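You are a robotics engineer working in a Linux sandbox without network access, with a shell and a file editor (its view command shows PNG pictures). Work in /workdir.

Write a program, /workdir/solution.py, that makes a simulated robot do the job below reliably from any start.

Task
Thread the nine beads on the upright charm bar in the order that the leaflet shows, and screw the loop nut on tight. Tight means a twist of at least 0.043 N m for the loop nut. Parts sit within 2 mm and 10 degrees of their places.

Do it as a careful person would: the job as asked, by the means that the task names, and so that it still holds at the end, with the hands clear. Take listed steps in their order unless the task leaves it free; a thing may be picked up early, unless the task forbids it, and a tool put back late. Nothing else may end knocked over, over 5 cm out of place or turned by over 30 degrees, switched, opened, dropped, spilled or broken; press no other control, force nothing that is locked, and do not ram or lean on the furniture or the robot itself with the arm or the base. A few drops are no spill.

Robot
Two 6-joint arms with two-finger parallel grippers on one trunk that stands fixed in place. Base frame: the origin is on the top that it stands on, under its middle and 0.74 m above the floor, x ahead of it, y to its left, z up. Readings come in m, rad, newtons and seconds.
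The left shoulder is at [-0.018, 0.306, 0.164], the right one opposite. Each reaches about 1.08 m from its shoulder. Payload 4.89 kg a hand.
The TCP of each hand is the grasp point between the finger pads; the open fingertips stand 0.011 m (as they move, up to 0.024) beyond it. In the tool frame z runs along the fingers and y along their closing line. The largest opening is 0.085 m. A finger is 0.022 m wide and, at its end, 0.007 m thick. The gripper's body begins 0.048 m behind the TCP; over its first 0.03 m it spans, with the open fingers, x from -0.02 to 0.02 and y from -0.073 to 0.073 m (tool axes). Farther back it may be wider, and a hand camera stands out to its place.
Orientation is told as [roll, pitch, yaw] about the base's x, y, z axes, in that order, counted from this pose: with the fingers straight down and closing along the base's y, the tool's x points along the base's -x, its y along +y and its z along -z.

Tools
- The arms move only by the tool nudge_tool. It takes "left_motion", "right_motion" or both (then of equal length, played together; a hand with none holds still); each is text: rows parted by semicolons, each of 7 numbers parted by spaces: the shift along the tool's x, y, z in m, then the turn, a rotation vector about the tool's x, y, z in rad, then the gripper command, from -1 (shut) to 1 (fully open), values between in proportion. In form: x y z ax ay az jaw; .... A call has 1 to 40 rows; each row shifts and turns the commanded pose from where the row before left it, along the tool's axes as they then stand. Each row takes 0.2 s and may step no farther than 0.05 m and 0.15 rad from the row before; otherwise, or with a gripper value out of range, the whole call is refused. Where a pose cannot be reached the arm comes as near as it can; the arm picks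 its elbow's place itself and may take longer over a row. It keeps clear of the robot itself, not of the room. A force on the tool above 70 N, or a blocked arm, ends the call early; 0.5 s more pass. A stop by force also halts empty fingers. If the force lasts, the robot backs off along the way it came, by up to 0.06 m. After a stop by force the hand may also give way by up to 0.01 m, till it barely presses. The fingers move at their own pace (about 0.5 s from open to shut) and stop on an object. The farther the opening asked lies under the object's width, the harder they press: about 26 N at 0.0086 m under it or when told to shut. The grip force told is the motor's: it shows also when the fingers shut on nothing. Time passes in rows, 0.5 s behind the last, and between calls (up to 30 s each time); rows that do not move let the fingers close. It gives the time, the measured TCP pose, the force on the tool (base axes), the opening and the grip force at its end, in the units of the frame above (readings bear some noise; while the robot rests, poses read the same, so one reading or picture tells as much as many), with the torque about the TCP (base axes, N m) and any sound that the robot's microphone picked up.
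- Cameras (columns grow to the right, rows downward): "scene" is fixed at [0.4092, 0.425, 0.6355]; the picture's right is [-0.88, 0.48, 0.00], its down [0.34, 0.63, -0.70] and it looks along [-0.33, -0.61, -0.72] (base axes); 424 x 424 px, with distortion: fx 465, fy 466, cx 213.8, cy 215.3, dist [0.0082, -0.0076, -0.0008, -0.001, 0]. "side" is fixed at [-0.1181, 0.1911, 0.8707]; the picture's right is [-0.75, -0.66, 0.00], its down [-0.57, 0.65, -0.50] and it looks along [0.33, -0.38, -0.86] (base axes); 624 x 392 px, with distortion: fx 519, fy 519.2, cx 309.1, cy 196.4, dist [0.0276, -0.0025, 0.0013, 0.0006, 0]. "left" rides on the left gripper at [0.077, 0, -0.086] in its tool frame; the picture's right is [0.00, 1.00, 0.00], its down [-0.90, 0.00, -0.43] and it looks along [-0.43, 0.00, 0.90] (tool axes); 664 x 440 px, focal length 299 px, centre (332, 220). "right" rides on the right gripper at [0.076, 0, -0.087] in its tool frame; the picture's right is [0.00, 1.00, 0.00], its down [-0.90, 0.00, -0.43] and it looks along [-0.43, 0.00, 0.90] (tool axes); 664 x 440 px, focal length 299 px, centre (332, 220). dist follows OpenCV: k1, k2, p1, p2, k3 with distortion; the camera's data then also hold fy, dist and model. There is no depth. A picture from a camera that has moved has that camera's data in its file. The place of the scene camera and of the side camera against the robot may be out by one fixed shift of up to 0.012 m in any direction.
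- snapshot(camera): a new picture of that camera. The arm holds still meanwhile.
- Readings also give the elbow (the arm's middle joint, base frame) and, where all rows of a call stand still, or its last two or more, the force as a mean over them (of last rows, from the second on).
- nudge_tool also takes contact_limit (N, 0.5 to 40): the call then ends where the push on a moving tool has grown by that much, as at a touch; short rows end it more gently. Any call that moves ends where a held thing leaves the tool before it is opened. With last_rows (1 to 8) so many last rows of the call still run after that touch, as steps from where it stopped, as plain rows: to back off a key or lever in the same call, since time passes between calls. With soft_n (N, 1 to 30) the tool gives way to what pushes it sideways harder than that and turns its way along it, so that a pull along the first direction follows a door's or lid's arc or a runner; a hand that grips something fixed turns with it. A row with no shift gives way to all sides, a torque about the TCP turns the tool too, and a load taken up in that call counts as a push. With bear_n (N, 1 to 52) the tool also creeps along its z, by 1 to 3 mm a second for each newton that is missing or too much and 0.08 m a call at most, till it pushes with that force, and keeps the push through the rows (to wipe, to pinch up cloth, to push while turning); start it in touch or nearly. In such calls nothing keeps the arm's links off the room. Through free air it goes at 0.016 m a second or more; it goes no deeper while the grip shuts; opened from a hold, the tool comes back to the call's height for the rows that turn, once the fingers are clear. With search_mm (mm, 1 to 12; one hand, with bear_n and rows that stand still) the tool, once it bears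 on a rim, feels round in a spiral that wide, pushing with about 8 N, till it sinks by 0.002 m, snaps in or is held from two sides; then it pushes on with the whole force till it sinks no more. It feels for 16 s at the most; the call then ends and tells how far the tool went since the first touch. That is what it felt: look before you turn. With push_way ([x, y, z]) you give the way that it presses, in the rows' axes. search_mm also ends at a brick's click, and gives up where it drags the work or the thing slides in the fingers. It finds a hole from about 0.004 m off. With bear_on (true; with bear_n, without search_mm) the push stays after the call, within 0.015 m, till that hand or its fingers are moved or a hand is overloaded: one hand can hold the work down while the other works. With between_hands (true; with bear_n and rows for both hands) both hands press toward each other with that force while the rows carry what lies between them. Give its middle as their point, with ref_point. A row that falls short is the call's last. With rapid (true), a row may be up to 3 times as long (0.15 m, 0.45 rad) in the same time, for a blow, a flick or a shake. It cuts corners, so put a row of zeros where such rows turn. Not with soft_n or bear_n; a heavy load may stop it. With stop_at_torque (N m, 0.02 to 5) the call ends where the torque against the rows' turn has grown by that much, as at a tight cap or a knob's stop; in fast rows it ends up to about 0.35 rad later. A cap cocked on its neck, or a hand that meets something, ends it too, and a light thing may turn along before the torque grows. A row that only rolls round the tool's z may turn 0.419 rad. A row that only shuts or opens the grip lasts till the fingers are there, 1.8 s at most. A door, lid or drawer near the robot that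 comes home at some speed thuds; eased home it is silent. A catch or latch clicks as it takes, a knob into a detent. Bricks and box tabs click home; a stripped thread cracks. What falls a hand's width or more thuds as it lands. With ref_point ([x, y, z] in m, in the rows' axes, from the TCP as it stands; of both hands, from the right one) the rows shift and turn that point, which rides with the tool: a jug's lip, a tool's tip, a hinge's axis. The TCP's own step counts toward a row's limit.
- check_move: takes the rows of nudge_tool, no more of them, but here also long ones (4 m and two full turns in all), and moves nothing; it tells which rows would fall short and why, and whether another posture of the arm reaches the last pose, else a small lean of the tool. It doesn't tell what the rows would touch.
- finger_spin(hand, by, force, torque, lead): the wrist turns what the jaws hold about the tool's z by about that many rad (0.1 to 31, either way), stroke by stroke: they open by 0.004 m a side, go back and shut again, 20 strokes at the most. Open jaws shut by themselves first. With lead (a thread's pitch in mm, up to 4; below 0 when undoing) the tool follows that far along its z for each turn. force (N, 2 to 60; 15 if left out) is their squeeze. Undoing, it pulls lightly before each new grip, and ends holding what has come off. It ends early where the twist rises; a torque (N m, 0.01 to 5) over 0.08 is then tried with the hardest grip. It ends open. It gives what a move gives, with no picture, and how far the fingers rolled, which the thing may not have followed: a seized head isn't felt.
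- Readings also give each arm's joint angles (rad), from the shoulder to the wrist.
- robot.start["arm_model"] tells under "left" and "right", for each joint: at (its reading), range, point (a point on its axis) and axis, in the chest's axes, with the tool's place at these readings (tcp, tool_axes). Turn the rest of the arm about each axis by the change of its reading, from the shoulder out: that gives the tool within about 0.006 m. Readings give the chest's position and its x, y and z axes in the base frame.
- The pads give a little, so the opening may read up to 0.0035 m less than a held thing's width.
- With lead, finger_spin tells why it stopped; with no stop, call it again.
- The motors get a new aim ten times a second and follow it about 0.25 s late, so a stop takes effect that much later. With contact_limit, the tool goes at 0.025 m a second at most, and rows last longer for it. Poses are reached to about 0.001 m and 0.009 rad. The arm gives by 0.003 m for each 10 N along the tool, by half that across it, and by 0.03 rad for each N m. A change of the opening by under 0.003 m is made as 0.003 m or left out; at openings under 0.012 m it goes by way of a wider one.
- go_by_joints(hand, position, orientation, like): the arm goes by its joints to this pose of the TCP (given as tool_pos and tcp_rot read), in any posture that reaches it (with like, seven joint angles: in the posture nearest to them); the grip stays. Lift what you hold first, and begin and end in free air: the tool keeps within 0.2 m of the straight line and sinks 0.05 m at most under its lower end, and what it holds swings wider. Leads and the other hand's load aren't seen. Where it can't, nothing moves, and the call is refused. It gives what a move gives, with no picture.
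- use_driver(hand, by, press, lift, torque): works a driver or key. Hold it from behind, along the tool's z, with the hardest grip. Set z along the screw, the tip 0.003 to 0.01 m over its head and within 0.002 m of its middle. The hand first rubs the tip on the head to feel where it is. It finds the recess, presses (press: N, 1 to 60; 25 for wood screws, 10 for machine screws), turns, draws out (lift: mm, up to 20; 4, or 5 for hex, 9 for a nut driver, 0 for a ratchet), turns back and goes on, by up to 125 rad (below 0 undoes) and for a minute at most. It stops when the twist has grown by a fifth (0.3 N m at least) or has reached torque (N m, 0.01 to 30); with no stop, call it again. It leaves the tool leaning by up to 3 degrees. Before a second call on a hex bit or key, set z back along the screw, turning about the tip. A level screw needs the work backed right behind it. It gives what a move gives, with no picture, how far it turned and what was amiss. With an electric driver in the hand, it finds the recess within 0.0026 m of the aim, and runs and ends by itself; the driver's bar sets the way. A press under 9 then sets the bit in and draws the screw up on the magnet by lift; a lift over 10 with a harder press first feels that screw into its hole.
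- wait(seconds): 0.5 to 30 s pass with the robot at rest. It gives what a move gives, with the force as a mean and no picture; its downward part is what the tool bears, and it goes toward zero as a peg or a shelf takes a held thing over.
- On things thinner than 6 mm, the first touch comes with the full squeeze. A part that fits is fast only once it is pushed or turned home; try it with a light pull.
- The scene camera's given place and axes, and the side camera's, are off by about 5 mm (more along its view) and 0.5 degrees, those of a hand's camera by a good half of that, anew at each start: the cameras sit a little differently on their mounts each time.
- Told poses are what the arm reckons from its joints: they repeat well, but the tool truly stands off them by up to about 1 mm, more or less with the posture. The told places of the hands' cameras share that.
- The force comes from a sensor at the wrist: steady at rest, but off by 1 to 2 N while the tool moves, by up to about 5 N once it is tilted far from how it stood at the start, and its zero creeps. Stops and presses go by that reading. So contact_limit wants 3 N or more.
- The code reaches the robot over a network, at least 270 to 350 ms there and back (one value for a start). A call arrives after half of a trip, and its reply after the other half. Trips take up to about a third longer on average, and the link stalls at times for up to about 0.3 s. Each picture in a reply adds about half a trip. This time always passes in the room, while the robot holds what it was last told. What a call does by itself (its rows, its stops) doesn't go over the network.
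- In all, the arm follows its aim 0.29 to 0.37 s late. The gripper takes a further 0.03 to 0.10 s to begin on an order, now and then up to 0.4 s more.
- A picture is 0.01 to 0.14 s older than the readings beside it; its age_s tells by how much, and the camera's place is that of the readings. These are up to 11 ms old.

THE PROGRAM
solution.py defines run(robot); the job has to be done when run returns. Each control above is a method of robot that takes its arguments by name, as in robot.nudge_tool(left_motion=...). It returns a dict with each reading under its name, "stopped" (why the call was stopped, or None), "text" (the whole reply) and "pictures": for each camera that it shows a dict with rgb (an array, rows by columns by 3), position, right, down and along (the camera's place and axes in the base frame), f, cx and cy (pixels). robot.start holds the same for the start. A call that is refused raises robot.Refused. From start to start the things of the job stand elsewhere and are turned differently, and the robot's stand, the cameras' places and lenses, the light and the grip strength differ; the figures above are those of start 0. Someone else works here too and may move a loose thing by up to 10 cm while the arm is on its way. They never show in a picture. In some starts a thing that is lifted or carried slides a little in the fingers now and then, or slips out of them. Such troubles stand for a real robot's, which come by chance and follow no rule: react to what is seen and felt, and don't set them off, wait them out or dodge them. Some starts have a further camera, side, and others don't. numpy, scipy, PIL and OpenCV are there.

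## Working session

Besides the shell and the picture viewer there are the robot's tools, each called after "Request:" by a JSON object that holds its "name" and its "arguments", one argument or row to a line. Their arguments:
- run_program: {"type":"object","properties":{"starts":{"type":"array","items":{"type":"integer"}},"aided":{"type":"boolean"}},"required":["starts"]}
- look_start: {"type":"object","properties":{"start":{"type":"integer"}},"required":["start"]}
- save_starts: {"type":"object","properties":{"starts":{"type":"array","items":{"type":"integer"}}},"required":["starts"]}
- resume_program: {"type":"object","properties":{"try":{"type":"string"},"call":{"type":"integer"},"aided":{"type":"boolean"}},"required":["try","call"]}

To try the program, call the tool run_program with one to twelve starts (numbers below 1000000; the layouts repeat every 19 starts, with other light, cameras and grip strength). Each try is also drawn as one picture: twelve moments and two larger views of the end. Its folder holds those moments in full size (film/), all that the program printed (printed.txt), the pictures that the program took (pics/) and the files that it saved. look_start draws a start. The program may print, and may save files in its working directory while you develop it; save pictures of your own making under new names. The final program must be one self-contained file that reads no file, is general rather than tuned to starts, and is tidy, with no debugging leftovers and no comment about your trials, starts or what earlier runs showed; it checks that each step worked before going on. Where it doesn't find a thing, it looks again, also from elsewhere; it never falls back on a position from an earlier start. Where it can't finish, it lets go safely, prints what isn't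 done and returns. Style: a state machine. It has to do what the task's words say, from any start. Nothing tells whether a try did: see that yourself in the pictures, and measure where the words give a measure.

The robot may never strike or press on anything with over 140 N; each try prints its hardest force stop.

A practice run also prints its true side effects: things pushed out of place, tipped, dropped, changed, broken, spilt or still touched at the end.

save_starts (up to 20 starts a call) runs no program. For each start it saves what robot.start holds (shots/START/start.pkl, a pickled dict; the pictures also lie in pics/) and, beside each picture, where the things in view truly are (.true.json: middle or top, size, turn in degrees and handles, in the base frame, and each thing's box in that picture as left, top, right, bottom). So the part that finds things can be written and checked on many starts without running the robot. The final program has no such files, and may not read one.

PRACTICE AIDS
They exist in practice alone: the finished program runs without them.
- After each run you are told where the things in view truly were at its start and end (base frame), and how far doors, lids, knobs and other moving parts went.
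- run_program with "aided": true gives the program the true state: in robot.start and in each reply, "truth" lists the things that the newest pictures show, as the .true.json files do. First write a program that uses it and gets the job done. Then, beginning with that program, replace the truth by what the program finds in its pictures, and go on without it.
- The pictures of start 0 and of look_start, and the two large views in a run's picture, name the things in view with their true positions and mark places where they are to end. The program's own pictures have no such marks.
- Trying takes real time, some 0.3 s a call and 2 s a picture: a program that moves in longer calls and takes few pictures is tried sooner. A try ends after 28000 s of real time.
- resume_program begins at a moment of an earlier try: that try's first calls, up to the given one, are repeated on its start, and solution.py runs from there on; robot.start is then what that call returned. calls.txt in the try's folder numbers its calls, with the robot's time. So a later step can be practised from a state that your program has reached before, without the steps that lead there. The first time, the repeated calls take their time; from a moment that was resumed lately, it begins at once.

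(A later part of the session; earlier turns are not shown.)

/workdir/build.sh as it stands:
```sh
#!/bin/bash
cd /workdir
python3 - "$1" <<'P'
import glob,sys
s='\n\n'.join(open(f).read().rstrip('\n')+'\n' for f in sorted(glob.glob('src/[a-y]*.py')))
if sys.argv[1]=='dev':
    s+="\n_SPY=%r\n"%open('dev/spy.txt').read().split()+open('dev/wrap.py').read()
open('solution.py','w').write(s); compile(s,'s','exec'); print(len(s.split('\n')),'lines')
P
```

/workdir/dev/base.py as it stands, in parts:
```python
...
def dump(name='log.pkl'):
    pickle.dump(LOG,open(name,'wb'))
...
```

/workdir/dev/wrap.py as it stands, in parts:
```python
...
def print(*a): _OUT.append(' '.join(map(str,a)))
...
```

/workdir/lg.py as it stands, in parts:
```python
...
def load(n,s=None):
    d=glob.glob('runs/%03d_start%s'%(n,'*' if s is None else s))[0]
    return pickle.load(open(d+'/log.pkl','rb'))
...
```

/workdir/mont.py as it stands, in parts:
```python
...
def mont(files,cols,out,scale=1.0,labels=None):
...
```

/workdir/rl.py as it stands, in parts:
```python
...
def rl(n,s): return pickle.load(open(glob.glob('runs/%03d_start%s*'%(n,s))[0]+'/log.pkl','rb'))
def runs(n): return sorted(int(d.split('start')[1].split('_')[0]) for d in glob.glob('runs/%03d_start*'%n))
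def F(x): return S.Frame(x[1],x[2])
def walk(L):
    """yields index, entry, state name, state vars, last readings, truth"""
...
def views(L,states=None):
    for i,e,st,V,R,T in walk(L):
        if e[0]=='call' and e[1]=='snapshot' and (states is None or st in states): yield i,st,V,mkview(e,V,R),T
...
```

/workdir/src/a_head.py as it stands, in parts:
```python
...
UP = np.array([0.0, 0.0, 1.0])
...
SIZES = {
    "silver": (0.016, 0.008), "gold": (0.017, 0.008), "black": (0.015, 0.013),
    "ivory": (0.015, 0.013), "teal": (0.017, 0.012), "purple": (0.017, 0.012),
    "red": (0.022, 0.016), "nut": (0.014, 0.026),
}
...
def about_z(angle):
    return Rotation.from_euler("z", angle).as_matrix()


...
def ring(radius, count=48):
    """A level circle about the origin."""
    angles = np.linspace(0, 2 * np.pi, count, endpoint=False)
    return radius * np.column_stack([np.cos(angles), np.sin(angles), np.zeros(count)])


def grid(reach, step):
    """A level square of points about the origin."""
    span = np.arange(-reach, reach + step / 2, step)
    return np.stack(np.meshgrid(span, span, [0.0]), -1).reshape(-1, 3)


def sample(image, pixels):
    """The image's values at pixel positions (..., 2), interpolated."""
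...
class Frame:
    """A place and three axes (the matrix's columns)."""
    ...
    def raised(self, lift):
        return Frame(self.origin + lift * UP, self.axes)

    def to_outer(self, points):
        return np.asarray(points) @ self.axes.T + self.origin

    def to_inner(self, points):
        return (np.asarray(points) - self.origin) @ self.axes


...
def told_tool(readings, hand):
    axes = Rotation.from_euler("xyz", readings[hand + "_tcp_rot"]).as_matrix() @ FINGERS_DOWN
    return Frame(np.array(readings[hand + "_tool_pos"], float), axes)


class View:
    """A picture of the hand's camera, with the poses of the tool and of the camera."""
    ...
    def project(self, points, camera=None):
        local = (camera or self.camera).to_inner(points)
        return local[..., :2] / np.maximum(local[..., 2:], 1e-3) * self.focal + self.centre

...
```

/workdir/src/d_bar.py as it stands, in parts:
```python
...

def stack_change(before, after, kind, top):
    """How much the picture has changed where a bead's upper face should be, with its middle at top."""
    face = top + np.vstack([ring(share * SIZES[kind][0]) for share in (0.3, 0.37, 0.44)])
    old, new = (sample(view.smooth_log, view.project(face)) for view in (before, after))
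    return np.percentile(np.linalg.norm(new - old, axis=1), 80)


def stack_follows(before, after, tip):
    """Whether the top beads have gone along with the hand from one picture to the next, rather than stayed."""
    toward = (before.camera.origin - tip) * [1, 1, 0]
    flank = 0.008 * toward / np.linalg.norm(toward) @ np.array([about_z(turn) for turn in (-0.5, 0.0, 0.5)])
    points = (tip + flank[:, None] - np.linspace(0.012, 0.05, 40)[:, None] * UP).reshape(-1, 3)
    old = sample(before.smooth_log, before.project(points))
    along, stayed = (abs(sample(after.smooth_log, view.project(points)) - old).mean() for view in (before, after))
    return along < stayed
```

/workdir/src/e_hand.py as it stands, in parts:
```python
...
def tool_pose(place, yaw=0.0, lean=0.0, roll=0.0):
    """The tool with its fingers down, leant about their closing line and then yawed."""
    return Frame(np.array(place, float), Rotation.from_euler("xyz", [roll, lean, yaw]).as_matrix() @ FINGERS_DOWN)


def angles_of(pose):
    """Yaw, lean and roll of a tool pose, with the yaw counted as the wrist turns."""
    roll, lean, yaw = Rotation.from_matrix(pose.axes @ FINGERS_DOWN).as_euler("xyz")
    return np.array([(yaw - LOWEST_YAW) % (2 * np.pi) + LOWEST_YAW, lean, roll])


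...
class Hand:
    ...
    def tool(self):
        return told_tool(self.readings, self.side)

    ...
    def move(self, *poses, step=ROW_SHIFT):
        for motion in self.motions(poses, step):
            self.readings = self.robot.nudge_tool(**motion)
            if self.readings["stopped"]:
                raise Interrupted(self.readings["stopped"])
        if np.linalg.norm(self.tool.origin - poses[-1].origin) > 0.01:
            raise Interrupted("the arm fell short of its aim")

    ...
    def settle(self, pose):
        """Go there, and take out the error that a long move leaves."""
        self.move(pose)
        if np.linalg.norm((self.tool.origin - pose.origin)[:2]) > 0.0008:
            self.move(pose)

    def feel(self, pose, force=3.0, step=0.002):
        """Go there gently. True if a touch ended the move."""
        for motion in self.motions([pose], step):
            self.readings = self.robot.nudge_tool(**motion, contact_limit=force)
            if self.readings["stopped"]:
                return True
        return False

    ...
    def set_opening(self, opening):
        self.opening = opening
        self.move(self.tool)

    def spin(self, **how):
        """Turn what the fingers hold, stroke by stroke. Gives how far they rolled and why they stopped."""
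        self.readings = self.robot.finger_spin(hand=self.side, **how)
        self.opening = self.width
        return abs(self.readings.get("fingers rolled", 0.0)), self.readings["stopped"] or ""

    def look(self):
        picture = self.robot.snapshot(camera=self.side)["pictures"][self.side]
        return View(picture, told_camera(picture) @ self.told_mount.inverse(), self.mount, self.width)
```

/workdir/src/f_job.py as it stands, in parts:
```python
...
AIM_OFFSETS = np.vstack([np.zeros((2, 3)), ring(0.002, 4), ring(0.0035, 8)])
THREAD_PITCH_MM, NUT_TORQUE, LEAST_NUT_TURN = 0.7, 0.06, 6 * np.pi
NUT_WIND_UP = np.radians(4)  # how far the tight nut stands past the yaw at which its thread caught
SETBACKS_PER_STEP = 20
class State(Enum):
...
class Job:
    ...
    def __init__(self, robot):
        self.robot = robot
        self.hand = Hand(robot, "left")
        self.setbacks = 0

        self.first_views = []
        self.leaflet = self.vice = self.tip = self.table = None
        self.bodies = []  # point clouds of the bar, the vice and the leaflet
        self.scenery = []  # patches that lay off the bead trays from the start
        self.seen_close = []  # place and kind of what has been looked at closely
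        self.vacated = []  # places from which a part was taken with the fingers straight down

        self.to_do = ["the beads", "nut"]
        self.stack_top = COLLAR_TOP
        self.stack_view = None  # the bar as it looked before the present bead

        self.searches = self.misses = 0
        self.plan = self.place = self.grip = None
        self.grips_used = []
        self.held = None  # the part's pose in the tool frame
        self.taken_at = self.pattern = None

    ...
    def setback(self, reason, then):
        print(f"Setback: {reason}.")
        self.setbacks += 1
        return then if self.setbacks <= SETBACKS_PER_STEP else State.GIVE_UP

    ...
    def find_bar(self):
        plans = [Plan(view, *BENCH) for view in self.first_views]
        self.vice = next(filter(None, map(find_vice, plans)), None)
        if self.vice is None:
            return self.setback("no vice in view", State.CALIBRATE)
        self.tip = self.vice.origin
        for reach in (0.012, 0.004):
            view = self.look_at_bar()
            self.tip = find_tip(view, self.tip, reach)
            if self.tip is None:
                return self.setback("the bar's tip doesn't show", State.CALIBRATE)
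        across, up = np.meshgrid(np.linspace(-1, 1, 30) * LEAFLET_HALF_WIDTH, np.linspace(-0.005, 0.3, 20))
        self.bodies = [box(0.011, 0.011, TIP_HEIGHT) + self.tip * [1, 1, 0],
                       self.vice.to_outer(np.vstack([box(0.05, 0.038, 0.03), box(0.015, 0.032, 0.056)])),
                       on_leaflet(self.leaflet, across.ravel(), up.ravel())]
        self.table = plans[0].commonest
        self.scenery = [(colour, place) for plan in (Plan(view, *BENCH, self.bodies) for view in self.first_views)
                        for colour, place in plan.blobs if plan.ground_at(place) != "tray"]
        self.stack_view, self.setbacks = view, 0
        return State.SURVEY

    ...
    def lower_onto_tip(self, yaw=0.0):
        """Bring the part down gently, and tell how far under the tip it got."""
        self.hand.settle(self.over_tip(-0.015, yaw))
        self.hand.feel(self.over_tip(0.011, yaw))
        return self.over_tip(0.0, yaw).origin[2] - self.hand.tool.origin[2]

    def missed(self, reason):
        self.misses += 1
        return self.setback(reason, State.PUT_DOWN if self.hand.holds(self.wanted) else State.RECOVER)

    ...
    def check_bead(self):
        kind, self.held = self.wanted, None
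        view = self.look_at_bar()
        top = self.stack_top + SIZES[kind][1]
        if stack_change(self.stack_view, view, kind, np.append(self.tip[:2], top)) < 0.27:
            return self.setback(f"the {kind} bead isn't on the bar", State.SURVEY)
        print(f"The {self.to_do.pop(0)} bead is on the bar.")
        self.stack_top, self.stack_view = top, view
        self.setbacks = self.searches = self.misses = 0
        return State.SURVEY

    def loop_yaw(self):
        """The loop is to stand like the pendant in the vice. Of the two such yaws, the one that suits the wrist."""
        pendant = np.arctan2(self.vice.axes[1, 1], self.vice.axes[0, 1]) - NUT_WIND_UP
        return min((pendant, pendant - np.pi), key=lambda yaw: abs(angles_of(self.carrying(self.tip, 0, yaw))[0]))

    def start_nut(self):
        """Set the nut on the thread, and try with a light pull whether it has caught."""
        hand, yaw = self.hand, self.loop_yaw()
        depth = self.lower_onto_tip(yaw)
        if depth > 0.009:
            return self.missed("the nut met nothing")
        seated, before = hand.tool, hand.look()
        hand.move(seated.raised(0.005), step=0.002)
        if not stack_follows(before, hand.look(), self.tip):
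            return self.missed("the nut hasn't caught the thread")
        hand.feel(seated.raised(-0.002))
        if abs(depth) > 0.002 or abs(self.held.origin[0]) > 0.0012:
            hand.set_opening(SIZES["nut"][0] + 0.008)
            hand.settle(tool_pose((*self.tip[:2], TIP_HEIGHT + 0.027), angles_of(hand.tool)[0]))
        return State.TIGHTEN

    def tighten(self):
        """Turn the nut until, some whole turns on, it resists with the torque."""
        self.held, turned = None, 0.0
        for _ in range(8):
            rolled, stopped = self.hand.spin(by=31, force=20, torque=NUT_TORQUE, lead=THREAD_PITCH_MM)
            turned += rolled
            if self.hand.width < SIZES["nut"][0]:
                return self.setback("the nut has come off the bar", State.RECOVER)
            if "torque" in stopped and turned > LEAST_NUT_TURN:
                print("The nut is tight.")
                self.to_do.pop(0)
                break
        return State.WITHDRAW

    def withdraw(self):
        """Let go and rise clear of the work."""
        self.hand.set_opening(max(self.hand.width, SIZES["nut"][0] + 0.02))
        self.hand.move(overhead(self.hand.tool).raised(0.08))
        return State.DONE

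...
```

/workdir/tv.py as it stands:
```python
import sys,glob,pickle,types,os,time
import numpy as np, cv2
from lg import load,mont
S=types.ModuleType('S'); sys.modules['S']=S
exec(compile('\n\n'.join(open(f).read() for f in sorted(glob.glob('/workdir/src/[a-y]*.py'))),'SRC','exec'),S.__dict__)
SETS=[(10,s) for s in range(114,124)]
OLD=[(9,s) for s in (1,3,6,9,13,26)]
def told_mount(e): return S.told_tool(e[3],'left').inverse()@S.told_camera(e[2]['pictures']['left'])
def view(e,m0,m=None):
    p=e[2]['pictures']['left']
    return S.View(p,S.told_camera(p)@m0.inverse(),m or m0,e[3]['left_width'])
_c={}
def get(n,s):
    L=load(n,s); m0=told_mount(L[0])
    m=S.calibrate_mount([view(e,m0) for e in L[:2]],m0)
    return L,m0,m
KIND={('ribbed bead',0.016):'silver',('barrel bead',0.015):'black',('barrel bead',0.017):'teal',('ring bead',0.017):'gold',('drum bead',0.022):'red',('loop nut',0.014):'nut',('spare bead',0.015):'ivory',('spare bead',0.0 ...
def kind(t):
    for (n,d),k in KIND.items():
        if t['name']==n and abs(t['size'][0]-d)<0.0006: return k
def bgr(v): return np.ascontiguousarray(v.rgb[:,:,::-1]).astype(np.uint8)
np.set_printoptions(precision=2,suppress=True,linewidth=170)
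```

```bash
cd /workdir && cat > a14.py <<'E'
from rl import *
for s in runs(int(sys.argv[1]))[:int(sys.argv[2])]:
    L=rl(int(sys.argv[1]),s)
    for i,e,st,V,R,T in walk(L):
        if e[0]=='call' and e[1]=='finger_spin':
            r=e[3]; print(s,r['clock'],r['fingers rolled'],r['left_tool_pos'],r['left_tcp_rot'],r['left_width'],r['stopped'],[k for k in r if 'sound' in k])
print(r['text'])
E
python3 a14.py 14 4; python3 rl.py 14 242 318 400 nut | cut -c1-190
```

```text
190 472.3 19.024 [0.2603, -0.1444, 0.2008] [0.0, -0.009, 2.684] 0.022 None []
190 533.0 15.708 [0.2591, -0.1436, 0.1986] [0.005, -0.007, 2.686] 0.022 None []
190 557.1 2.251 [0.2594, -0.144, 0.1984] [-0.005, -0.004, -2.535] 0.022 the twist at the wrist rose to the torque asked for []
194 435.9 18.675 [0.2614, -0.0961, 0.1994] [-0.01, 0.005, 2.76] 0.0219 None []
194 494.9 15.708 [0.2613, -0.0952, 0.1982] [-0.003, 0.012, 2.758] 0.0219 None []
194 527.6 3.176 [0.2611, -0.0945, 0.1973] [0.014, -0.009, -0.684] 0.0219 the twist at the wrist rose to the torque asked for []
229 431.9 19.024 [0.3105, -0.0938, 0.1996] [-0.004, -0.003, 2.847] 0.0218 None []
229 507.9 17.925 [0.309, -0.0925, 0.1979] [-0.005, -0.002, -2.402] 0.0215 the twist at the wrist rose to the torque asked for []
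231 447.7 18.675 [0.2598, -0.044, 0.1965] [-0.014, -0.009, 2.665] 0.022 None []
231 524.6 17.907 [0.2591, -0.0449, 0.1931] [-0.026, 0.0, -2.627] 0.022 the twist at the wrist rose to the torque asked for []
clock: 524.6
left_tool_pos: [0.2591, -0.0449, 0.1931]
left_tcp_rot: [-0.026, 0.0, -2.627]
left_wrist_force: [1.2, 0.2, 0.0]
left_mean force: [1.41, 0.16, 0.14]
left_wrist_torque: [-0.03, 0.21, 0.04]
left_width: 0.022
left_grasp_force: 0.1
left_joint angles: [0.899, 0.075, 0.0, 1.888, 1.937, 1.574, -1.726]
left_elbow: [0.0741, 0.3899, 0.5881]
right_tool_pos: [-0.2722, -0.7933, 0.4206]
right_tcp_rot: [-0.004, 0.0, -1.002]
right_wrist_force: [0.6, -0.9, -0.5]
right_mean force: [0.69, -0.56, -0.36]
right_wrist_torque: [0.12, 0.1, 0.01]
right_width: 0.0853
right_grasp_force: 0.0
right_joint angles: [-2.569, -0.01, 0.0, 1.393, 1.386, 1.571, -1.567]
right_elbow: [0.068, -0.4229, 0.5893]
chest position: [0.0, -0.0001, 0.164]
chest axes: [[1.0, 0.0, 0.0], [0.0, 1.0, 0.0], [0.0, 0.0, 1.0]]
fingers rolled: 17.907
strokes: 8
stopped: the twist at the wrist rose to the torque asked for
318 == check_bead 325.1 silver place [ 0.2445 -0.2002] grip [0. 0.]
319   #195 nudge_  [ 0.3083 -0.0461  0.2254] [-0.003, -0.003, 0.0] 0.0335 [0.2, 0.1, -1.0] 
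320   #196 snap [([0.151, -0.143, 0.017], 0)]
321   fn stack_change 1.8106282
322 == survey 326.6 nut place [ 0.2445 -0.2002] grip [0. 0.]
323   #197 nudge_  [ 0.3104 -0.0794  0.3002] [-0.005, 0.3, -0.002] 0.0853 [0.6, -0.7, 0.5] 
324   #198 snap [([0.151, -0.143, 0.017], 0)]
325 == approach 329.4 nut place [ 0.1485 -0.1435] grip None
326   #199 check every row is in reach
327   #200 nudge_  [ 0.1482 -0.144   0.0704] [0.006, 0.003, 0.0] 0.0277 [0.5, -0.5, -0.6] 
328   #201 snap [([0.151, -0.143, 0.017], 0)]
329   fn fit_bead (array([ 0.1541, -0.1426,  0.008 ]), np.float64(1.39), np.float32(0.11))
330   fn fit_nut (array([ 0.1506, -0.1433,  0.017 ]), np.float64(1.3), 0.0)
331   fn identify ('nut', array([ 0.1506, -0.1433,  0.017 ]))
332 == grasp 333.7 nut place [ 0.1506 -0.1433] grip [0. 0.]
333   #202 nudge_  [ 0.1503 -0.1427  0.057 ] [-0.004, 0.005, 0.0] 0.0277 [0.3, -0.1, 0.0] 
334   #203 nudge_ 3.0 [ 0.1506 -0.1434  0.0276] [-0.005, -0.003, 0.0] 0.0277 [0.5, 0.0, 0.4] stopped in row 17 (left hand): the force on the tool changed by as muc
335   #204 nudge_  [ 0.1504 -0.1433  0.032 ] [0.003, -0.007, 0.0] 0.0277 [1.2, 0.2, -1.1] 
336   #205 snap [([0.151, -0.143, 0.017], 0)]
337   fn fit_nut (array([ 0.1502, -0.1429,  0.0174]), np.float64(2.18), 0.0)
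338   #206 nudge_  [ 0.1504 -0.1432  0.0319] [0.004, -0.005, 0.0] 0.014 [0.8, -0.1, -0.8] 
339 == aim 342.9 nut place [ 0.1506 -0.1433] grip [0. 0.]
340   #207 nudge_  [ 0.3094 -0.0451  0.2243] [0.0, -0.002, 0.0] 0.014 [0.1, -0.5, -0.4] 
341   #208 snap [([0.309, -0.045, 0.209], 0)]
342   fn find_tip [ 0.3099 -0.0459  0.175 ]
343   fn fit_nut (array([ 0.3085, -0.0451,  0.2096]), np.float64(2.33), 0.0)
344 == start_nut 345.9 nut place [ 0.1506 -0.1433] grip [0. 0.]
345   #209 nudge_  [ 0.3099 -0.0467  0.2172] [0.0, -0.002, -0.274] 0.014 [0.9, 0.0, -0.3] 
346   #210 nudge_ 3.0 [ 0.3104 -0.045   0.2027] [0.005, -0.002, -0.281] 0.014 [0.4, -0.2, 0.1] stopped in row 10 (left hand): the force on the tool changed by as muc
347   #211 snap [([0.311, -0.045, 0.187], 2)]
348   #212 nudge_  [ 0.3103 -0.0455  0.2069] [0.005, -0.002, -0.281] 0.014 [0.6, -0.1, -1.9] 
349   #213 snap [([0.31, -0.046, 0.192], 2)]
350   fn stack_follows True
351   #214 nudge_ 3.0 [ 0.3106 -0.0454  0.2025] [0.005, 0.0, -0.281] 0.014 [0.8, 0.2, 0.0] stopped in row 4 (left hand): the force on the tool changed by as much
352 == tighten 354.9 nut place [ 0.1506 -0.1433] grip [0. 0.]
353   #215 finger  [ 0.3099 -0.0452  0.2001] [-0.016, -0.005, 2.857] 0.0216 [0.4, 0.1, -0.4] 
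354   #216 finger  [ 0.3101 -0.0436  0.1981] [-0.021, 0.0, -2.424] 0.022 [0.3, 0.3, -0.4] the twist at the wrist rose to the torque asked for
355 == withdraw 490.9  place [ 0.1506 -0.1433] grip [0. 0.]
356   #217 nudge_  [ 0.3101 -0.0436  0.198 ] [-0.021, 0.0, -2.424] 0.0338 [0.6, 0.3, -0.4] 
357   #218 nudge_  [ 0.3099 -0.0435  0.3057] [-0.019, 0.0, -2.424] 0.0338 [0.9, -0.2, -1.5] 
```

```bash
cd /workdir && cat > a14.py <<'E'
from rl import *
yw=lambda A:np.degrees(np.arctan2(A[1,0],A[0,0])); w=lambda a:round((a+90)%180-90)
for s in runs(int(sys.argv[1])):
    L=rl(int(sys.argv[1]),s); out=[]; tot=0; z=None
    for i,e,st,V,R,T in walk(L):
        t=[t for t in T or [] if kind(t)=='nut']
        if e[0]=='fn' and e[1]=='fit_nut' and st in('grasp','aim') and t: out.append('%s %d'%(st,w(yw(e[3][1][2])-t[0]['yaw'])))
        if e[0]=='fn' and e[1]=='stack_follows' and t: out.append('eng %d'%t[0]['yaw'])
        if e[0]=='state' and st=='tighten': out.append('z0 %.1f'%(R['left_tool_pos'][2]*1000))
        if e[0]=='call' and e[1]=='finger_spin':
            r=e[3]; tot+=r['fingers rolled']; out.append('[%.1f z%.1f %s]'%(r['fingers rolled'],r['left_tool_pos'][2]*1000,np.round((np.array(r['left_tool_pos'][:2])-V['tip'][:2])*1000,1)))
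    print(s,' '.join(out),'%.2f'%tot)
E
python3 a14.py 14
```

```text
190 grasp 1 aim 1 eng -95 z0 203.0 [19.0 z200.8 [0.1 1.5]] [15.7 z198.6 [-1.1  2.3]] [2.3 z198.4 [-0.8  1.9]] 36.98
194 grasp -5 aim -1 eng -92 z0 201.9 [18.7 z199.4 [1.8 0. ]] [15.7 z198.2 [1.7 0.9]] [3.2 z197.3 [1.5 1.6]] 37.56
229 grasp -1 aim -2 eng -93 z0 202.3 [19.0 z199.6 [0.9 2.1]] [17.9 z197.9 [-0.6  3.4]] 36.95
231 grasp -1 aim -5 eng -92 z0 200.2 [18.7 z196.5 [0.5 1.3]] [17.9 z193.1 [-0.2  0.4]] 36.58
234 grasp -1 aim -1 eng -92 z0 201.8 [19.0 z199.2 [-0.5 -0.5]] [17.9 z198.1 [0.4 0. ]] 36.95
235 grasp -3 aim -3 eng -92 z0 201.8 [18.5 z199.1 [2.4 2.2]] [18.9 z195.7 [1.4 2.3]] [0.2 z195.4 [1.7 2.7]] 37.51
237 grasp -1 aim -4 eng -92 z0 202.2 [18.9 z199.8 [0.3 0.8]] [15.7 z197.0 [0.8 0.5]] [2.3 z196.1 [ 0.7 -0.1]] 36.84
239 grasp -6 aim -3 eng -90 z0 202.1 [19.2 z199.4 [-1.   0.9]] [18.0 z196.8 [-0.2  0.7]] 37.23
241 grasp -5 aim -4 eng -90 z0 202.2 [19.0 z199.3 [-0.2  0. ]] [15.7 z198.2 [-0.6  0.4]] [2.3 z197.5 [-0.9  0.2]] 37.02
242 grasp -5 aim -11 eng -87 z0 202.5 [18.9 z200.1 [-0.   0.7]] [17.9 z198.1 [0.2 2.3]] 36.78
244 grasp -10 aim -3 eng -88 z0 202.6 [18.7 z200.5 [0.6 1.9]] [15.7 z197.9 [0.8 2.6]] [3.2 z197.4 [0.9 2.5]] 37.63
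246 grasp -5 aim -10 eng -86 z0 203.5 [18.9 z200.5 [-0.4 -0.2]] [15.7 z196.8 [-0.1  0.7]] [3.2 z196.0 [0.8 1.5]] 37.80
```

```bash
cd /workdir && cat > a15.py <<'E'
from rl import *
np.set_printoptions(precision=1)
for n in map(int,sys.argv[1:]):
  for s in runs(n):
    L=rl(n,s); out=[]; p0=None
    for i,e,st,V,R,T in walk(L):
        if e[0]=='call' and e[1]=='snapshot' and T and st in('grasp','aim'):
            k=V['to_do'][0]; tool=S.told_tool(R,'left')
            c=[np.array(t['centre']) for t in T if kind(t)==k]
            if not c: continue
            c=min(c,key=lambda c:np.linalg.norm(c-tool.to_outer([0,0,0.018])))
            if st=='grasp': p0=c; g=None
            else:
                d=(tool.to_inner(c)-F(V['held']).origin)*1000
                if np.linalg.norm(d[[0,2]])>2.0: out.append('%s%s'%(k,d))
                else: out.append('.')
    print(n,s,' '.join(out))
E
python3 a15.py 11 12 14
```

```text
11 190 . . . . . . . black[-1.3  0.2 -4.8]
11 200 . . . . . . . . . .
11 202 
12 190 . . . . . . . . . .
12 192 . . . . . . . . . .
12 194 . silver[ 8.8  0.5 -0.1] . silver[9.1 0.3 0.2]
12 195 . . . teal[-2.2  0.7  0.8] . . . . . .
12 198 . . . teal[-1.8 -0.   1.5] . . . . . .
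12 202 . black[-2.1 -0.2 -0.1] . . . . . . . .
12 205 . black[-2.2 -0.1  0.3] . . . . . black[-1.4 -0.5 -2.2] . .
12 207 . black[-2.6 -0.4  0.5] . . red[-2.1 -0.1 -0.1] . . black[-1.4 -0.4  1.6] . . .
14 190 . . . . . . . black[-1.9 -0.5  1.1] . . .
14 194 . . . . . . . . . .
14 229 . . . . . . . . . .
14 231 . . . . . . gold[-0.8 -0.2  2.1] . . .
14 234 . . . . . . . . . .
14 235 . black[-2.3 -0.2 -0.1] . . . . . . . .
14 237 . . . . . . . black[-2.3  0.1  0.2] . .
14 239 . . . . . . . . . .
14 241 . . . . . . . . . .
14 242 . . . . . . . black[-1.8 -0.6  1.1] . .
14 244 . black[-1.6  0.1  1.3] . . . . . . . .
14 246 . black[-1.5 -0.  -1.4] . . red[-2.2 -0.1  0.9] . . black[-2.6 -0.6  0.1] . .
```

```bash
cd /workdir && cat > a16.py <<'E'
from rl import *
ims=[];lab=[]
for s in (234,235,246,190,229):
    L=rl(14,s); vs=list(views(L,['find_bar','check_bead']))
    tip=vs[2][2]['tip']
    for i,st,V,v,T in vs[1:4]:
        c=v.project([tip[0],tip[1],0.079]).astype(int)
        ims.append(cv2.resize(bgr(v)[c[1]-30:c[1]+30,c[0]-30:c[0]+30],None,fx=4,fy=4,interpolation=cv2.INTER_CUBIC)); lab.append('%d %s'%(s,st))
ims=[ims[3*c+r] for r in range(3) for c in range(5)]; lab=[lab[3*c+r] for r in range(3) for c in range(5)]
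mont(ims,5,'view/a.png',1,lab)
E
python3 a16.py
```

```text
(no output)
```

View /workdir/view/a.png

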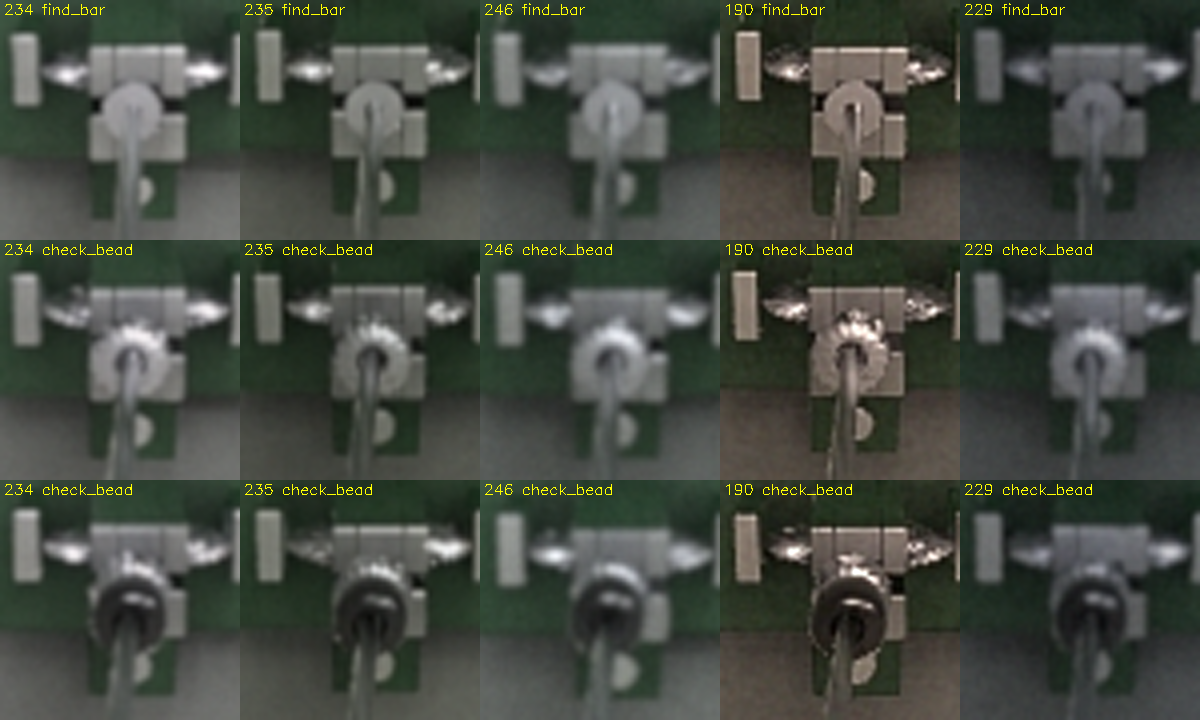

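```bash
cd /workdir && cat > mk_stack.py <<'E'
from rl import *
D=[]
for n in (11,12,14):
  for s in runs(n):
    L=rl(n,s); prev=None
    for i,st,V,v,T in views(L,['find_bar','check_bead','aim']):
        if st!='find_bar' and V['to_do'][0]!='nut' and prev is not None:
            k=V['to_do'][0]; top=V['stack_top']+S.SIZES[k][1]
            on=any(kind(t)==k and abs(t['centre'][2]+S.SIZES[k][1]/2-top)<0.004 for t in T)
            pk=lambda v:(v.rgb.astype(np.uint8),v.focal,v.centre,v.camera.origin,v.camera.axes)
            D.append((n,s,st,k,len(V['to_do']),on,np.append(V['tip'][:2],top),pk(prev),pk(v)))
            if on: prev=v
        if st=='find_bar': prev=v
pickle.dump(D,open('stack.pkl','wb')); print(len(D))
E
python3 mk_stack.py; cat > a17.py <<'E'
from rl import *
D=pickle.load(open('stack.pkl','rb'))
def mk(p):
    v=S.View.__new__(S.View); v.rgb=p[0].astype(np.float32); v.focal=p[1]; v.centre=p[2]; v.camera=S.Frame(p[3],p[4]); return v
D=[d[:7]+(mk(d[7]),mk(d[8])) for d in D]
def m(b,a,k,top,shares,pc,sl):
    face=top+np.vstack([S.ring(x*S.SIZES[k][0]) for x in shares])
    old=S.sample(b.smooth_log,b.project(face)); sh=S.grid(sl,0.5)[:,None,:2] if sl else np.zeros((1,1,2))
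    new=S.sample(a.smooth_log,a.project(face)+sh)
    return np.percentile(np.linalg.norm(new-old,axis=-1),pc,axis=1).min()
for shares in ((0.3,0.37,0.44),np.linspace(0.15,0.5,6),np.linspace(0.2,0.55,6),np.linspace(0.2,0.7,8)):
  for pc in (80,90,95):
    for sl in (0,1.5):
        r=np.array([m(d[7],d[8],d[3],d[6],shares,pc,sl) for d in D]); on=np.array([d[5] for d in D]); first=np.array([d[4]==10 for d in D])
        print(np.round(shares[0],2),np.round(shares[-1],2),pc,sl,'first pos',np.sort(r[on&first])[:2],'neg',np.sort(r[~on&first])[-2:],'| other pos',np.sort(r[on&~first])[:2],'neg',np.sort(r[~on&~first])[-3:])
E
python3 a17.py
```

```text
383bash:  4288 Killed                     python3 a17.py
```

```bash
cd /workdir && python3 - <<'E'
s=open('mk_stack.py').read()
s=s.replace("pk=lambda v:(v.rgb.astype(np.uint8),v.focal,v.centre,v.camera.origin,v.camera.axes)","c=v.project(np.append(V['tip'][:2],top)).astype(int)-60; pk=lambda v:(v.rgb[c[1]:c[1]+120,c[0]:c[0]+120].astype(np.uint8),v.focal,v.centre-c,v.camera.origin,v.camera.axes)")
open('mk_stack.py','w').write(s)
E
python3 mk_stack.py; python3 a17.py
```

```text
383
0.3 0.44 80 0 first pos [0.3038 0.3812] neg [0.2625 0.2718] | other pos [1.1336 1.1398] neg [0.3275 0.3727 0.4046]
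0.3 0.44 80 1.5 first pos [0.3006 0.3021] neg [0.2384 0.2603] | other pos [0.9836 0.995 ] neg [0.3187 0.3297 0.4037]
0.3 0.44 90 0 first pos [0.4518 0.499 ] neg [0.3854 0.3926] | other pos [1.2017 1.2442] neg [0.469  0.5065 0.535 ]
0.3 0.44 90 1.5 first pos [0.4023 0.4209] neg [0.3183 0.3926] | other pos [1.1493 1.1732] neg [0.4411 0.4591 0.535 ]
0.3 0.44 95 0 first pos [0.5388 0.59  ] neg [0.5912 0.5937] | other pos [1.2625 1.28  ] neg [0.6441 0.6481 0.6495]
0.3 0.44 95 1.5 first pos [0.4652 0.5207] neg [0.4485 0.5762] | other pos [1.2195 1.2371] neg [0.5491 0.5507 0.5872]
0.15 0.5 80 0 first pos [0.3232 0.3986] neg [0.3249 0.421 ] | other pos [1.1154 1.1222] neg [0.3781 0.3853 0.3933]
0.15 0.5 80 1.5 first pos [0.3191 0.3621] neg [0.2841 0.3532] | other pos [1.0134 1.0531] neg [0.3387 0.3513 0.3582]
0.15 0.5 90 0 first pos [0.4416 0.5446] neg [0.4775 0.6783] | other pos [1.2701 1.2886] neg [0.4935 0.4936 0.534 ]
0.15 0.5 90 1.5 first pos [0.4239 0.4911] neg [0.4008 0.5817] | other pos [1.1869 1.1903] neg [0.4568 0.4872 0.5065]
0.15 0.5 95 0 first pos [0.6074 0.6146] neg [0.5729 0.8362] | other pos [1.3824 1.4076] neg [0.6116 0.6181 0.6443]
0.15 0.5 95 1.5 first pos [0.5115 0.5623] neg [0.4435 0.7309] | other pos [1.2496 1.2635] neg [0.5435 0.5711 0.5717]
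0.2 0.55 80 0 first pos [0.3222 0.337 ] neg [0.2871 0.3644] | other pos [1.0894 1.095 ] neg [0.338  0.3784 0.3948]
0.2 0.55 80 1.5 first pos [0.3036 0.3341] neg [0.2807 0.297 ] | other pos [1.0051 1.0115] neg [0.3251 0.3256 0.3762]
0.2 0.55 90 0 first pos [0.4341 0.4909] neg [0.4643 0.5692] | other pos [1.2717 1.2722] neg [0.4486 0.4956 0.5113]
0.2 0.55 90 1.5 first pos [0.4182 0.4647] neg [0.3868 0.5261] | other pos [1.1562 1.1672] neg [0.4064 0.4386 0.4924]
0.2 0.55 95 0 first pos [0.5573 0.6018] neg [0.554  0.6593] | other pos [1.3848 1.4247] neg [0.5883 0.601  0.6342]
0.2 0.55 95 1.5 first pos [0.5115 0.5162] neg [0.4788 0.648 ] | other pos [1.2532 1.2685] neg [0.4976 0.5312 0.5609]
0.2 0.7 80 0 first pos [0.3069 0.3248] neg [0.3116 0.3586] | other pos [0.9972 1.0262] neg [0.3392 0.3468 0.3579]
0.2 0.7 80 1.5 first pos [0.3037 0.3069] neg [0.2698 0.2779] | other pos [0.9373 0.9735] neg [0.3166 0.3208 0.3468]
0.2 0.7 90 0 first pos [0.437  0.4423] neg [0.4135 0.5079] | other pos [1.2241 1.2312] neg [0.4198 0.4288 0.4615]
0.2 0.7 90 1.5 first pos [0.4201 0.4266] neg [0.382  0.4882] | other pos [1.1143 1.1429] neg [0.3877 0.4002 0.4615]
0.2 0.7 95 0 first pos [0.5467 0.5617] neg [0.6064 0.6464] | other pos [1.3571 1.365 ] neg [0.5347 0.5637 0.5799]
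0.2 0.7 95 1.5 first pos [0.517  0.5263] neg [0.4856 0.6431] | other pos [1.24   1.2437] neg [0.4837 0.5136 0.5431]
```

```bash
cd /workdir && cat > a18.py <<'E'
from rl import *
D=pickle.load(open('stack.pkl','rb'))
def mk(p):
    v=S.View.__new__(S.View); v.rgb=p[0].astype(np.float32); v.focal=p[1]; v.centre=p[2]; v.camera=S.Frame(p[3],p[4]); return v
D=[d[:7]+(mk(d[7]),mk(d[8])) for d in D if d[4]==10]
g=S.grid(0.015,0.00025); n=int(np.sqrt(len(g)))
P=[];N=[]
for d in D:
    o,w=(S.sample(v.smooth_log,v.project(d[6]+g)).mean(-1).reshape(n,n) for v in d[7:9])
    (P if d[5] else N).append(w-o)
im=lambda a:cv2.cvtColor(np.clip(128+a*200,0,255).astype(np.uint8),cv2.COLOR_GRAY2BGR)
print(len(P),len(N))
mont([im(np.mean(P,0)),im(np.std(P,0))]+[im(p) for p in P[:10]]+[im(np.mean(N,0)),im(np.std(N,0))]+[im(p) for p in N[:10]],6,'view/a.png',1.6)
E
python3 a18.py
```

```text
21 27
```

View /workdir/view/a.png

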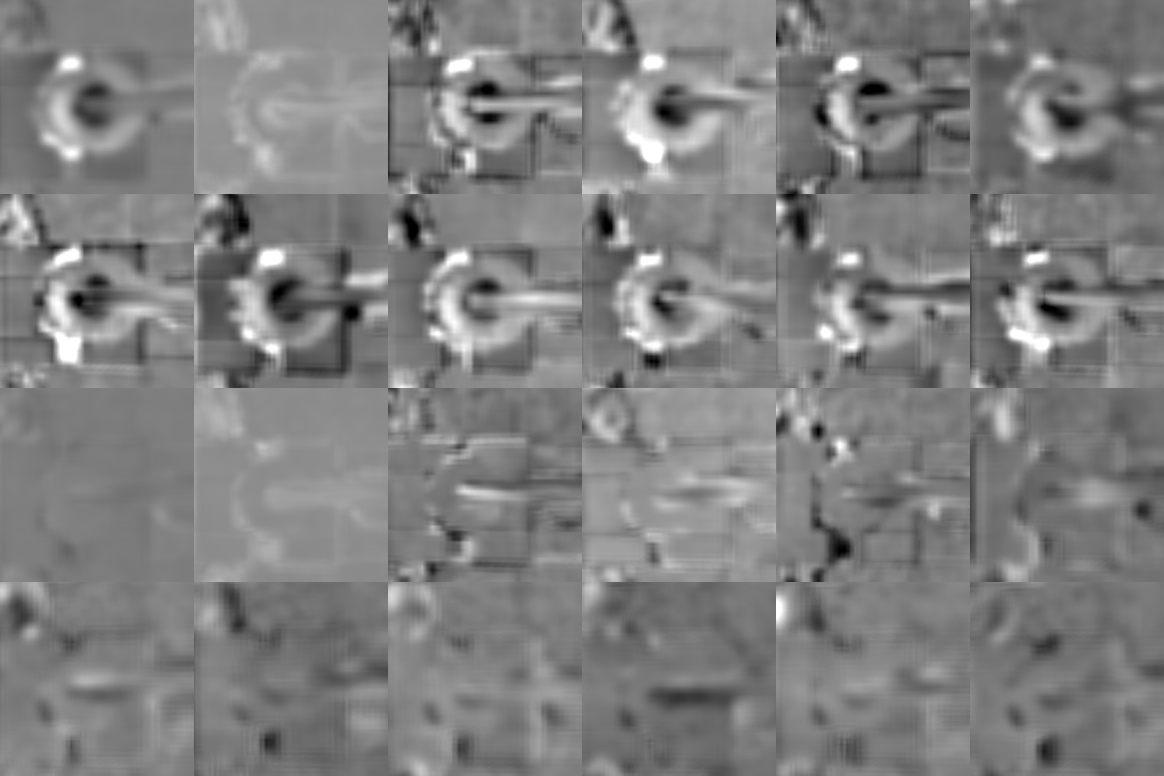

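```bash
cd /workdir && cat > a17.py <<'E'
from rl import *
D=pickle.load(open('stack.pkl','rb'))
def mk(p):
    v=S.View.__new__(S.View); v.rgb=p[0].astype(np.float32); v.focal=p[1]; v.centre=p[2]; v.camera=S.Frame(p[3],p[4]); return v
D=[d[:7]+(mk(d[7]),mk(d[8])) for d in D]
on=np.array([d[5] for d in D]); first=np.array([d[4]==10 for d in D])
def df(d,rs):
    p=d[6]+np.vstack([S.ring(r) for r in rs]); o,w=(S.sample(v.smooth_log,v.project(p)) for v in d[7:9]); return w-o
for fr in ((0.3,0.37,0.44),(0.35,0.42)):
  for br in ((0.002,),(0.0025,),(0.002,0.003),(0.001,0.002)):
    r=np.array([df(d,np.array(fr)*S.SIZES[d[3]][0]).mean()-df(d,br).mean() for d in D])
    print(fr,br,'first pos',np.sort(r[on&first])[:3],'neg',np.sort(r[~on&first])[-3:],'| other neg',np.sort(r[~on&~first])[-3:])
E
python3 a17.py
```

```text
(0.3, 0.37, 0.44) (0.002,) first pos [0.1201 0.1583 0.187 ] neg [0.0629 0.129  0.1489] | other neg [0.1129 0.1493 0.1751]
(0.3, 0.37, 0.44) (0.0025,) first pos [0.1275 0.1466 0.153 ] neg [0.0789 0.1322 0.143 ] | other neg [0.1063 0.1377 0.1516]
(0.3, 0.37, 0.44) (0.002, 0.003) first pos [0.1365 0.1609 0.161 ] neg [0.0708 0.1272 0.1305] | other neg [0.099  0.127  0.1482]
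(0.3, 0.37, 0.44) (0.001, 0.002) first pos [0.1489 0.1861 0.2045] neg [0.0657 0.0661 0.1602] | other neg [0.1494 0.186  0.2102]
(0.35, 0.42) (0.002,) first pos [0.1469 0.1872 0.214 ] neg [0.0713 0.1399 0.1606] | other neg [0.1142 0.1538 0.1866]
(0.35, 0.42) (0.0025,) first pos [0.1542 0.1762 0.1819] neg [0.0872 0.1439 0.1539] | other neg [0.1101 0.1422 0.163 ]
(0.35, 0.42) (0.002, 0.003) first pos [0.1632 0.1898 0.1906] neg [0.0792 0.1381 0.1423] | other neg [0.105  0.1316 0.1597]
(0.35, 0.42) (0.001, 0.002) first pos [0.1676 0.2129 0.2334] neg [0.0741 0.077  0.172 ] | other neg [0.1522 0.1974 0.2115]
```

```bash
cd /workdir && cat > a17.py <<'E'
from rl import *
D=pickle.load(open('stack.pkl','rb'))
def mk(p):
    v=S.View.__new__(S.View); v.rgb=p[0].astype(np.float32); v.focal=p[1]; v.centre=p[2]; v.camera=S.Frame(p[3],p[4]); return v
D=[d[:7]+(mk(d[7]),mk(d[8])) for d in D]
on=np.array([d[5] for d in D]); first=np.array([d[4]==10 for d in D])
def df(d,rs,lim,sl):
    tw=(d[8].camera.origin-d[6])*[1,1,0]; tw/=np.linalg.norm(tw)
    arc=np.array([S.about_z(a)@tw for a in np.linspace(-lim,lim,15)])
    p=d[6]+np.vstack([arc*r for r in rs])+S.grid(sl,0.0005)[:,None]; o,w=(S.sample(v.smooth_log,v.project(p)) for v in d[7:9]); return (w-o).mean((1,2))
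for lim in (1.2,1.6,2.0):
 for fr in ((0.0055,0.007),):
  for br in ((0.002,),(0.002,0.003),(0.001,0.002)):
   for sl in (0,0.001):
    r=np.array([(df(d,fr,lim,sl)-df(d,br,lim,sl)).max() for d in D])
    print(lim,fr,br,sl,'first pos',np.sort(r[on&first])[:3],'neg',np.sort(r[~on&first])[-3:],'| other neg',np.sort(r[~on&~first])[-3:])
E
python3 a17.py
```

```text
1.2 (0.0055, 0.007) (0.002,) 0 first pos [0.2818 0.3536 0.3576] neg [0.0685 0.1743 0.2471] | other neg [0.1592 0.1688 0.2022]
1.2 (0.0055, 0.007) (0.002,) 0.001 first pos [0.4474 0.464  0.4861] neg [0.15   0.2539 0.2688] | other neg [0.2425 0.279  0.3361]
1.2 (0.0055, 0.007) (0.002, 0.003) 0 first pos [0.319  0.3205 0.3412] neg [0.064  0.185  0.2346] | other neg [0.1377 0.151  0.1661]
1.2 (0.0055, 0.007) (0.002, 0.003) 0.001 first pos [0.4202 0.4389 0.4458] neg [0.1176 0.2178 0.2427] | other neg [0.1895 0.1996 0.2232]
1.2 (0.0055, 0.007) (0.001, 0.002) 0 first pos [0.2871 0.3387 0.3788] neg [0.0947 0.1067 0.2507] | other neg [0.1914 0.2101 0.2512]
1.2 (0.0055, 0.007) (0.001, 0.002) 0.001 first pos [0.401  0.4115 0.4552] neg [0.1603 0.2777 0.2939] | other neg [0.25   0.2607 0.3369]
1.6 (0.0055, 0.007) (0.002,) 0 first pos [0.242  0.2889 0.2928] neg [0.0635 0.1773 0.2128] | other neg [0.1489 0.1672 0.1737]
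1.6 (0.0055, 0.007) (0.002,) 0.001 first pos [0.4208 0.4469 0.4494] neg [0.1248 0.222  0.2423] | other neg [0.2182 0.2283 0.2866]
1.6 (0.0055, 0.007) (0.002, 0.003) 0 first pos [0.2904 0.3133 0.3146] neg [0.0638 0.1693 0.1978] | other neg [0.1301 0.1423 0.1424]
1.6 (0.0055, 0.007) (0.002, 0.003) 0.001 first pos [0.4057 0.4186 0.4229] neg [0.1061 0.1844 0.2122] | other neg [0.1634 0.1673 0.196 ]
1.6 (0.0055, 0.007) (0.001, 0.002) 0 first pos [0.2379 0.2951 0.3139] neg [0.0811 0.1111 0.222 ] | other neg [0.1803 0.1849 0.2231]
1.6 (0.0055, 0.007) (0.001, 0.002) 0.001 first pos [0.3691 0.4081 0.4217] neg [0.1386 0.226  0.2697] | other neg [0.2139 0.2476 0.2856]
2.0 (0.0055, 0.007) (0.002,) 0 first pos [0.2005 0.2482 0.2577] neg [0.0702 0.1921 0.1925] | other neg [0.1498 0.1563 0.1677]
2.0 (0.0055, 0.007) (0.002,) 0.001 first pos [0.4126 0.4394 0.4404] neg [0.1304 0.2139 0.216 ] | other neg [0.1802 0.1875 0.2445]
2.0 (0.0055, 0.007) (0.002, 0.003) 0 first pos [0.2421 0.2599 0.2719] neg [0.075  0.1759 0.1779] | other neg [0.1248 0.1264 0.1378]
2.0 (0.0055, 0.007) (0.002, 0.003) 0.001 first pos [0.3951 0.4033 0.4071] neg [0.109  0.1851 0.1881] | other neg [0.1399 0.1551 0.1682]
2.0 (0.0055, 0.007) (0.001, 0.002) 0 first pos [0.2138 0.2564 0.2805] neg [0.082  0.1225 0.205 ] | other neg [0.1683 0.1769 0.1929]
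2.0 (0.0055, 0.007) (0.001, 0.002) 0.001 first pos [0.3488 0.4001 0.4006] neg [0.1306 0.2058 0.2383] | other neg [0.1847 0.225  0.2345]
```

```bash
cd /workdir && python3 - <<'E'
p='src/d_bar.py'; s=open(p).read()
a=s.index("def stack_change"); b=s.index("def stack_follows")
s=s[:a]+'''def facing_arc(view, place, half_angle, count):
    """Level unit vectors that fan out round the way from that place to the camera."""
    x, y, _ = view.camera.origin - place
    return np.array([about_z(np.arctan2(y, x) + turn)[:, 0] for turn in np.linspace(-half_angle, half_angle, count)])


def new_bead_shows(before, after, top):
    """Whether a bead's upper face has come to be at top: there is a new colour, or a new dark bore."""
    def change(*radii):
        arcs = np.vstack([radius * facing_arc(after, top, 2.0, 15) for radius in radii])
        old, new = (sample(view.smooth_log, view.project(top + grid(0.001, 0.0005)[:, None] + arcs))
                    for view in (before, after))
        return new - old

    face, bore = change(0.0055, 0.007), change(0.002, 0.003)
    return np.percentile(np.linalg.norm(face, axis=-1), 75) > 0.6 or (face - bore).mean((1, 2)).max() > 0.27


'''+s[b:]
s=s.replace('''    toward = (before.camera.origin - tip) * [1, 1, 0]
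    flank = 0.008 * toward / np.linalg.norm(toward) @ np.array([about_z(turn) for turn in (-0.5, 0.0, 0.5)])
''','''    flank = 0.008 * facing_arc(before, tip, 0.5, 3)
''')
open(p,'w').write(s)
open('a17.py','w').write('''from rl import *
D=pickle.load(open('stack.pkl','rb'))
def mk(p):
    v=S.View.__new__(S.View); v.rgb=p[0].astype(np.float32); v.focal=p[1]; v.centre=p[2]; v.camera=S.Frame(p[3],p[4]); return v
D=[d[:7]+(mk(d[7]),mk(d[8])) for d in D]
on=np.array([d[5] for d in D]); first=np.array([d[4]==10 for d in D])
src=open('src/d_bar.py').read().replace("75) > 0.6 or (face - bore).mean((1, 2)).max() > 0.27","75), (face - bore).mean((1, 2)).max()")
ns=dict(S.__dict__); exec(src,ns)
r=np.array([ns['new_bead_shows'](d[7],d[8],d[6]) for d in D])
for c in (0,1): print('first pos',np.sort(r[on&first,c])[:3],'neg',np.sort(r[~on&first,c])[-3:],'| other pos',np.sort(r[on&~first,c])[:3],'neg',np.sort(r[~on&~first,c])[-3:])
print(sum(S.new_bead_shows(d[7],d[8],d[6])!=d[5] for d in D))
''')
E
python3 a17.py
```

```text
first pos [0.3642 0.3671 0.371 ] neg [0.2424 0.2454 0.2565] | other pos [1.1321 1.1411 1.171 ] neg [0.3139 0.3195 0.3638]
first pos [0.3951 0.4033 0.4071] neg [0.109  0.1851 0.1881] | other pos [-0.02   -0.0185  0.0874] neg [0.1399 0.1551 0.1682]
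0
```

```bash
cd /workdir && python3 - <<'E'
p='src/f_job.py'; s=open(p).read()
s=s.replace('''        if stack_change(self.stack_view, view, kind, np.append(self.tip[:2], top)) < 0.27:''','''        if not new_bead_shows(self.stack_view, view, np.append(self.tip[:2], top)):''')
s=s.replace('''THREAD_PITCH_MM, NUT_TORQUE, LEAST_NUT_TURN = 0.7, 0.06, 6 * np.pi
NUT_WIND_UP = np.radians(4)''','''THREAD_PITCH, NUT_TORQUE, LEAST_NUT_TURNS = 0.0007, 0.06, 3
NUT_WIND_UP = np.radians(6)''')
s=s.replace("self.leaflet = self.vice = self.tip = self.table = None","self.leaflet = self.vice = self.table = None\n        self.tip = self.upright_tip = None  # the bar rocks a little in the vice")
s=s.replace("self.stack_view, self.setbacks = view, 0\n","self.upright_tip, self.stack_view, self.setbacks = self.tip, view, 0\n")
a=s.index("    def start_nut"); b=s.index("    def withdraw")
s=s[:a]+'''    def start_nut(self):
        """Set the nut on the thread, and try with a light pull whether it has caught."""
        hand = self.hand
        if self.lower_onto_tip(self.loop_yaw()) > 0.009:
            return self.missed("the nut met nothing")
        seated, before = hand.tool, hand.look()
        for lift in (0.005, 0.012):
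            hand.move(seated.raised(lift), step=0.002)
            if stack_follows(before, hand.look(), self.tip):
                hand.feel(seated.raised(-0.002))
                hand.move(Frame(hand.tool.origin + self.upright_tip - self.tip, hand.tool.axes))
                return State.TIGHTEN
        return self.missed("the nut hasn't caught the thread")

    def tighten(self):
        """Screw the nut down, centring the hand before each turn, until it withstands the torque from a fresh grip."""
        hand, self.held, turns = self.hand, None, 0.0
        hand.set_opening(SIZES["nut"][0] + 0.008)
        for _ in range(15):
            hand.settle(tool_pose(self.upright_tip + (0.027 - turns * THREAD_PITCH) * UP, angles_of(hand.tool)[0]))
            rolled, stopped = hand.spin(by=2 * np.pi, force=20, torque=NUT_TORQUE, lead=1000 * THREAD_PITCH)
            turns += rolled / (2 * np.pi)
            if hand.width < SIZES["nut"][0]:
                return self.setback("the nut has come off the bar", State.RECOVER)
            if "torque" in stopped and rolled < 1.0 and turns > LEAST_NUT_TURNS:
                print("The nut is tight.")
                self.to_do.pop(0)
                break
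        return State.WITHDRAW

'''+s[b:]
open(p,'w').write(s)
E
sed -i 's/stack_change/new_bead_shows/' dev/spy.txt; ./build.sh dev
```

```text
1124 lines
```

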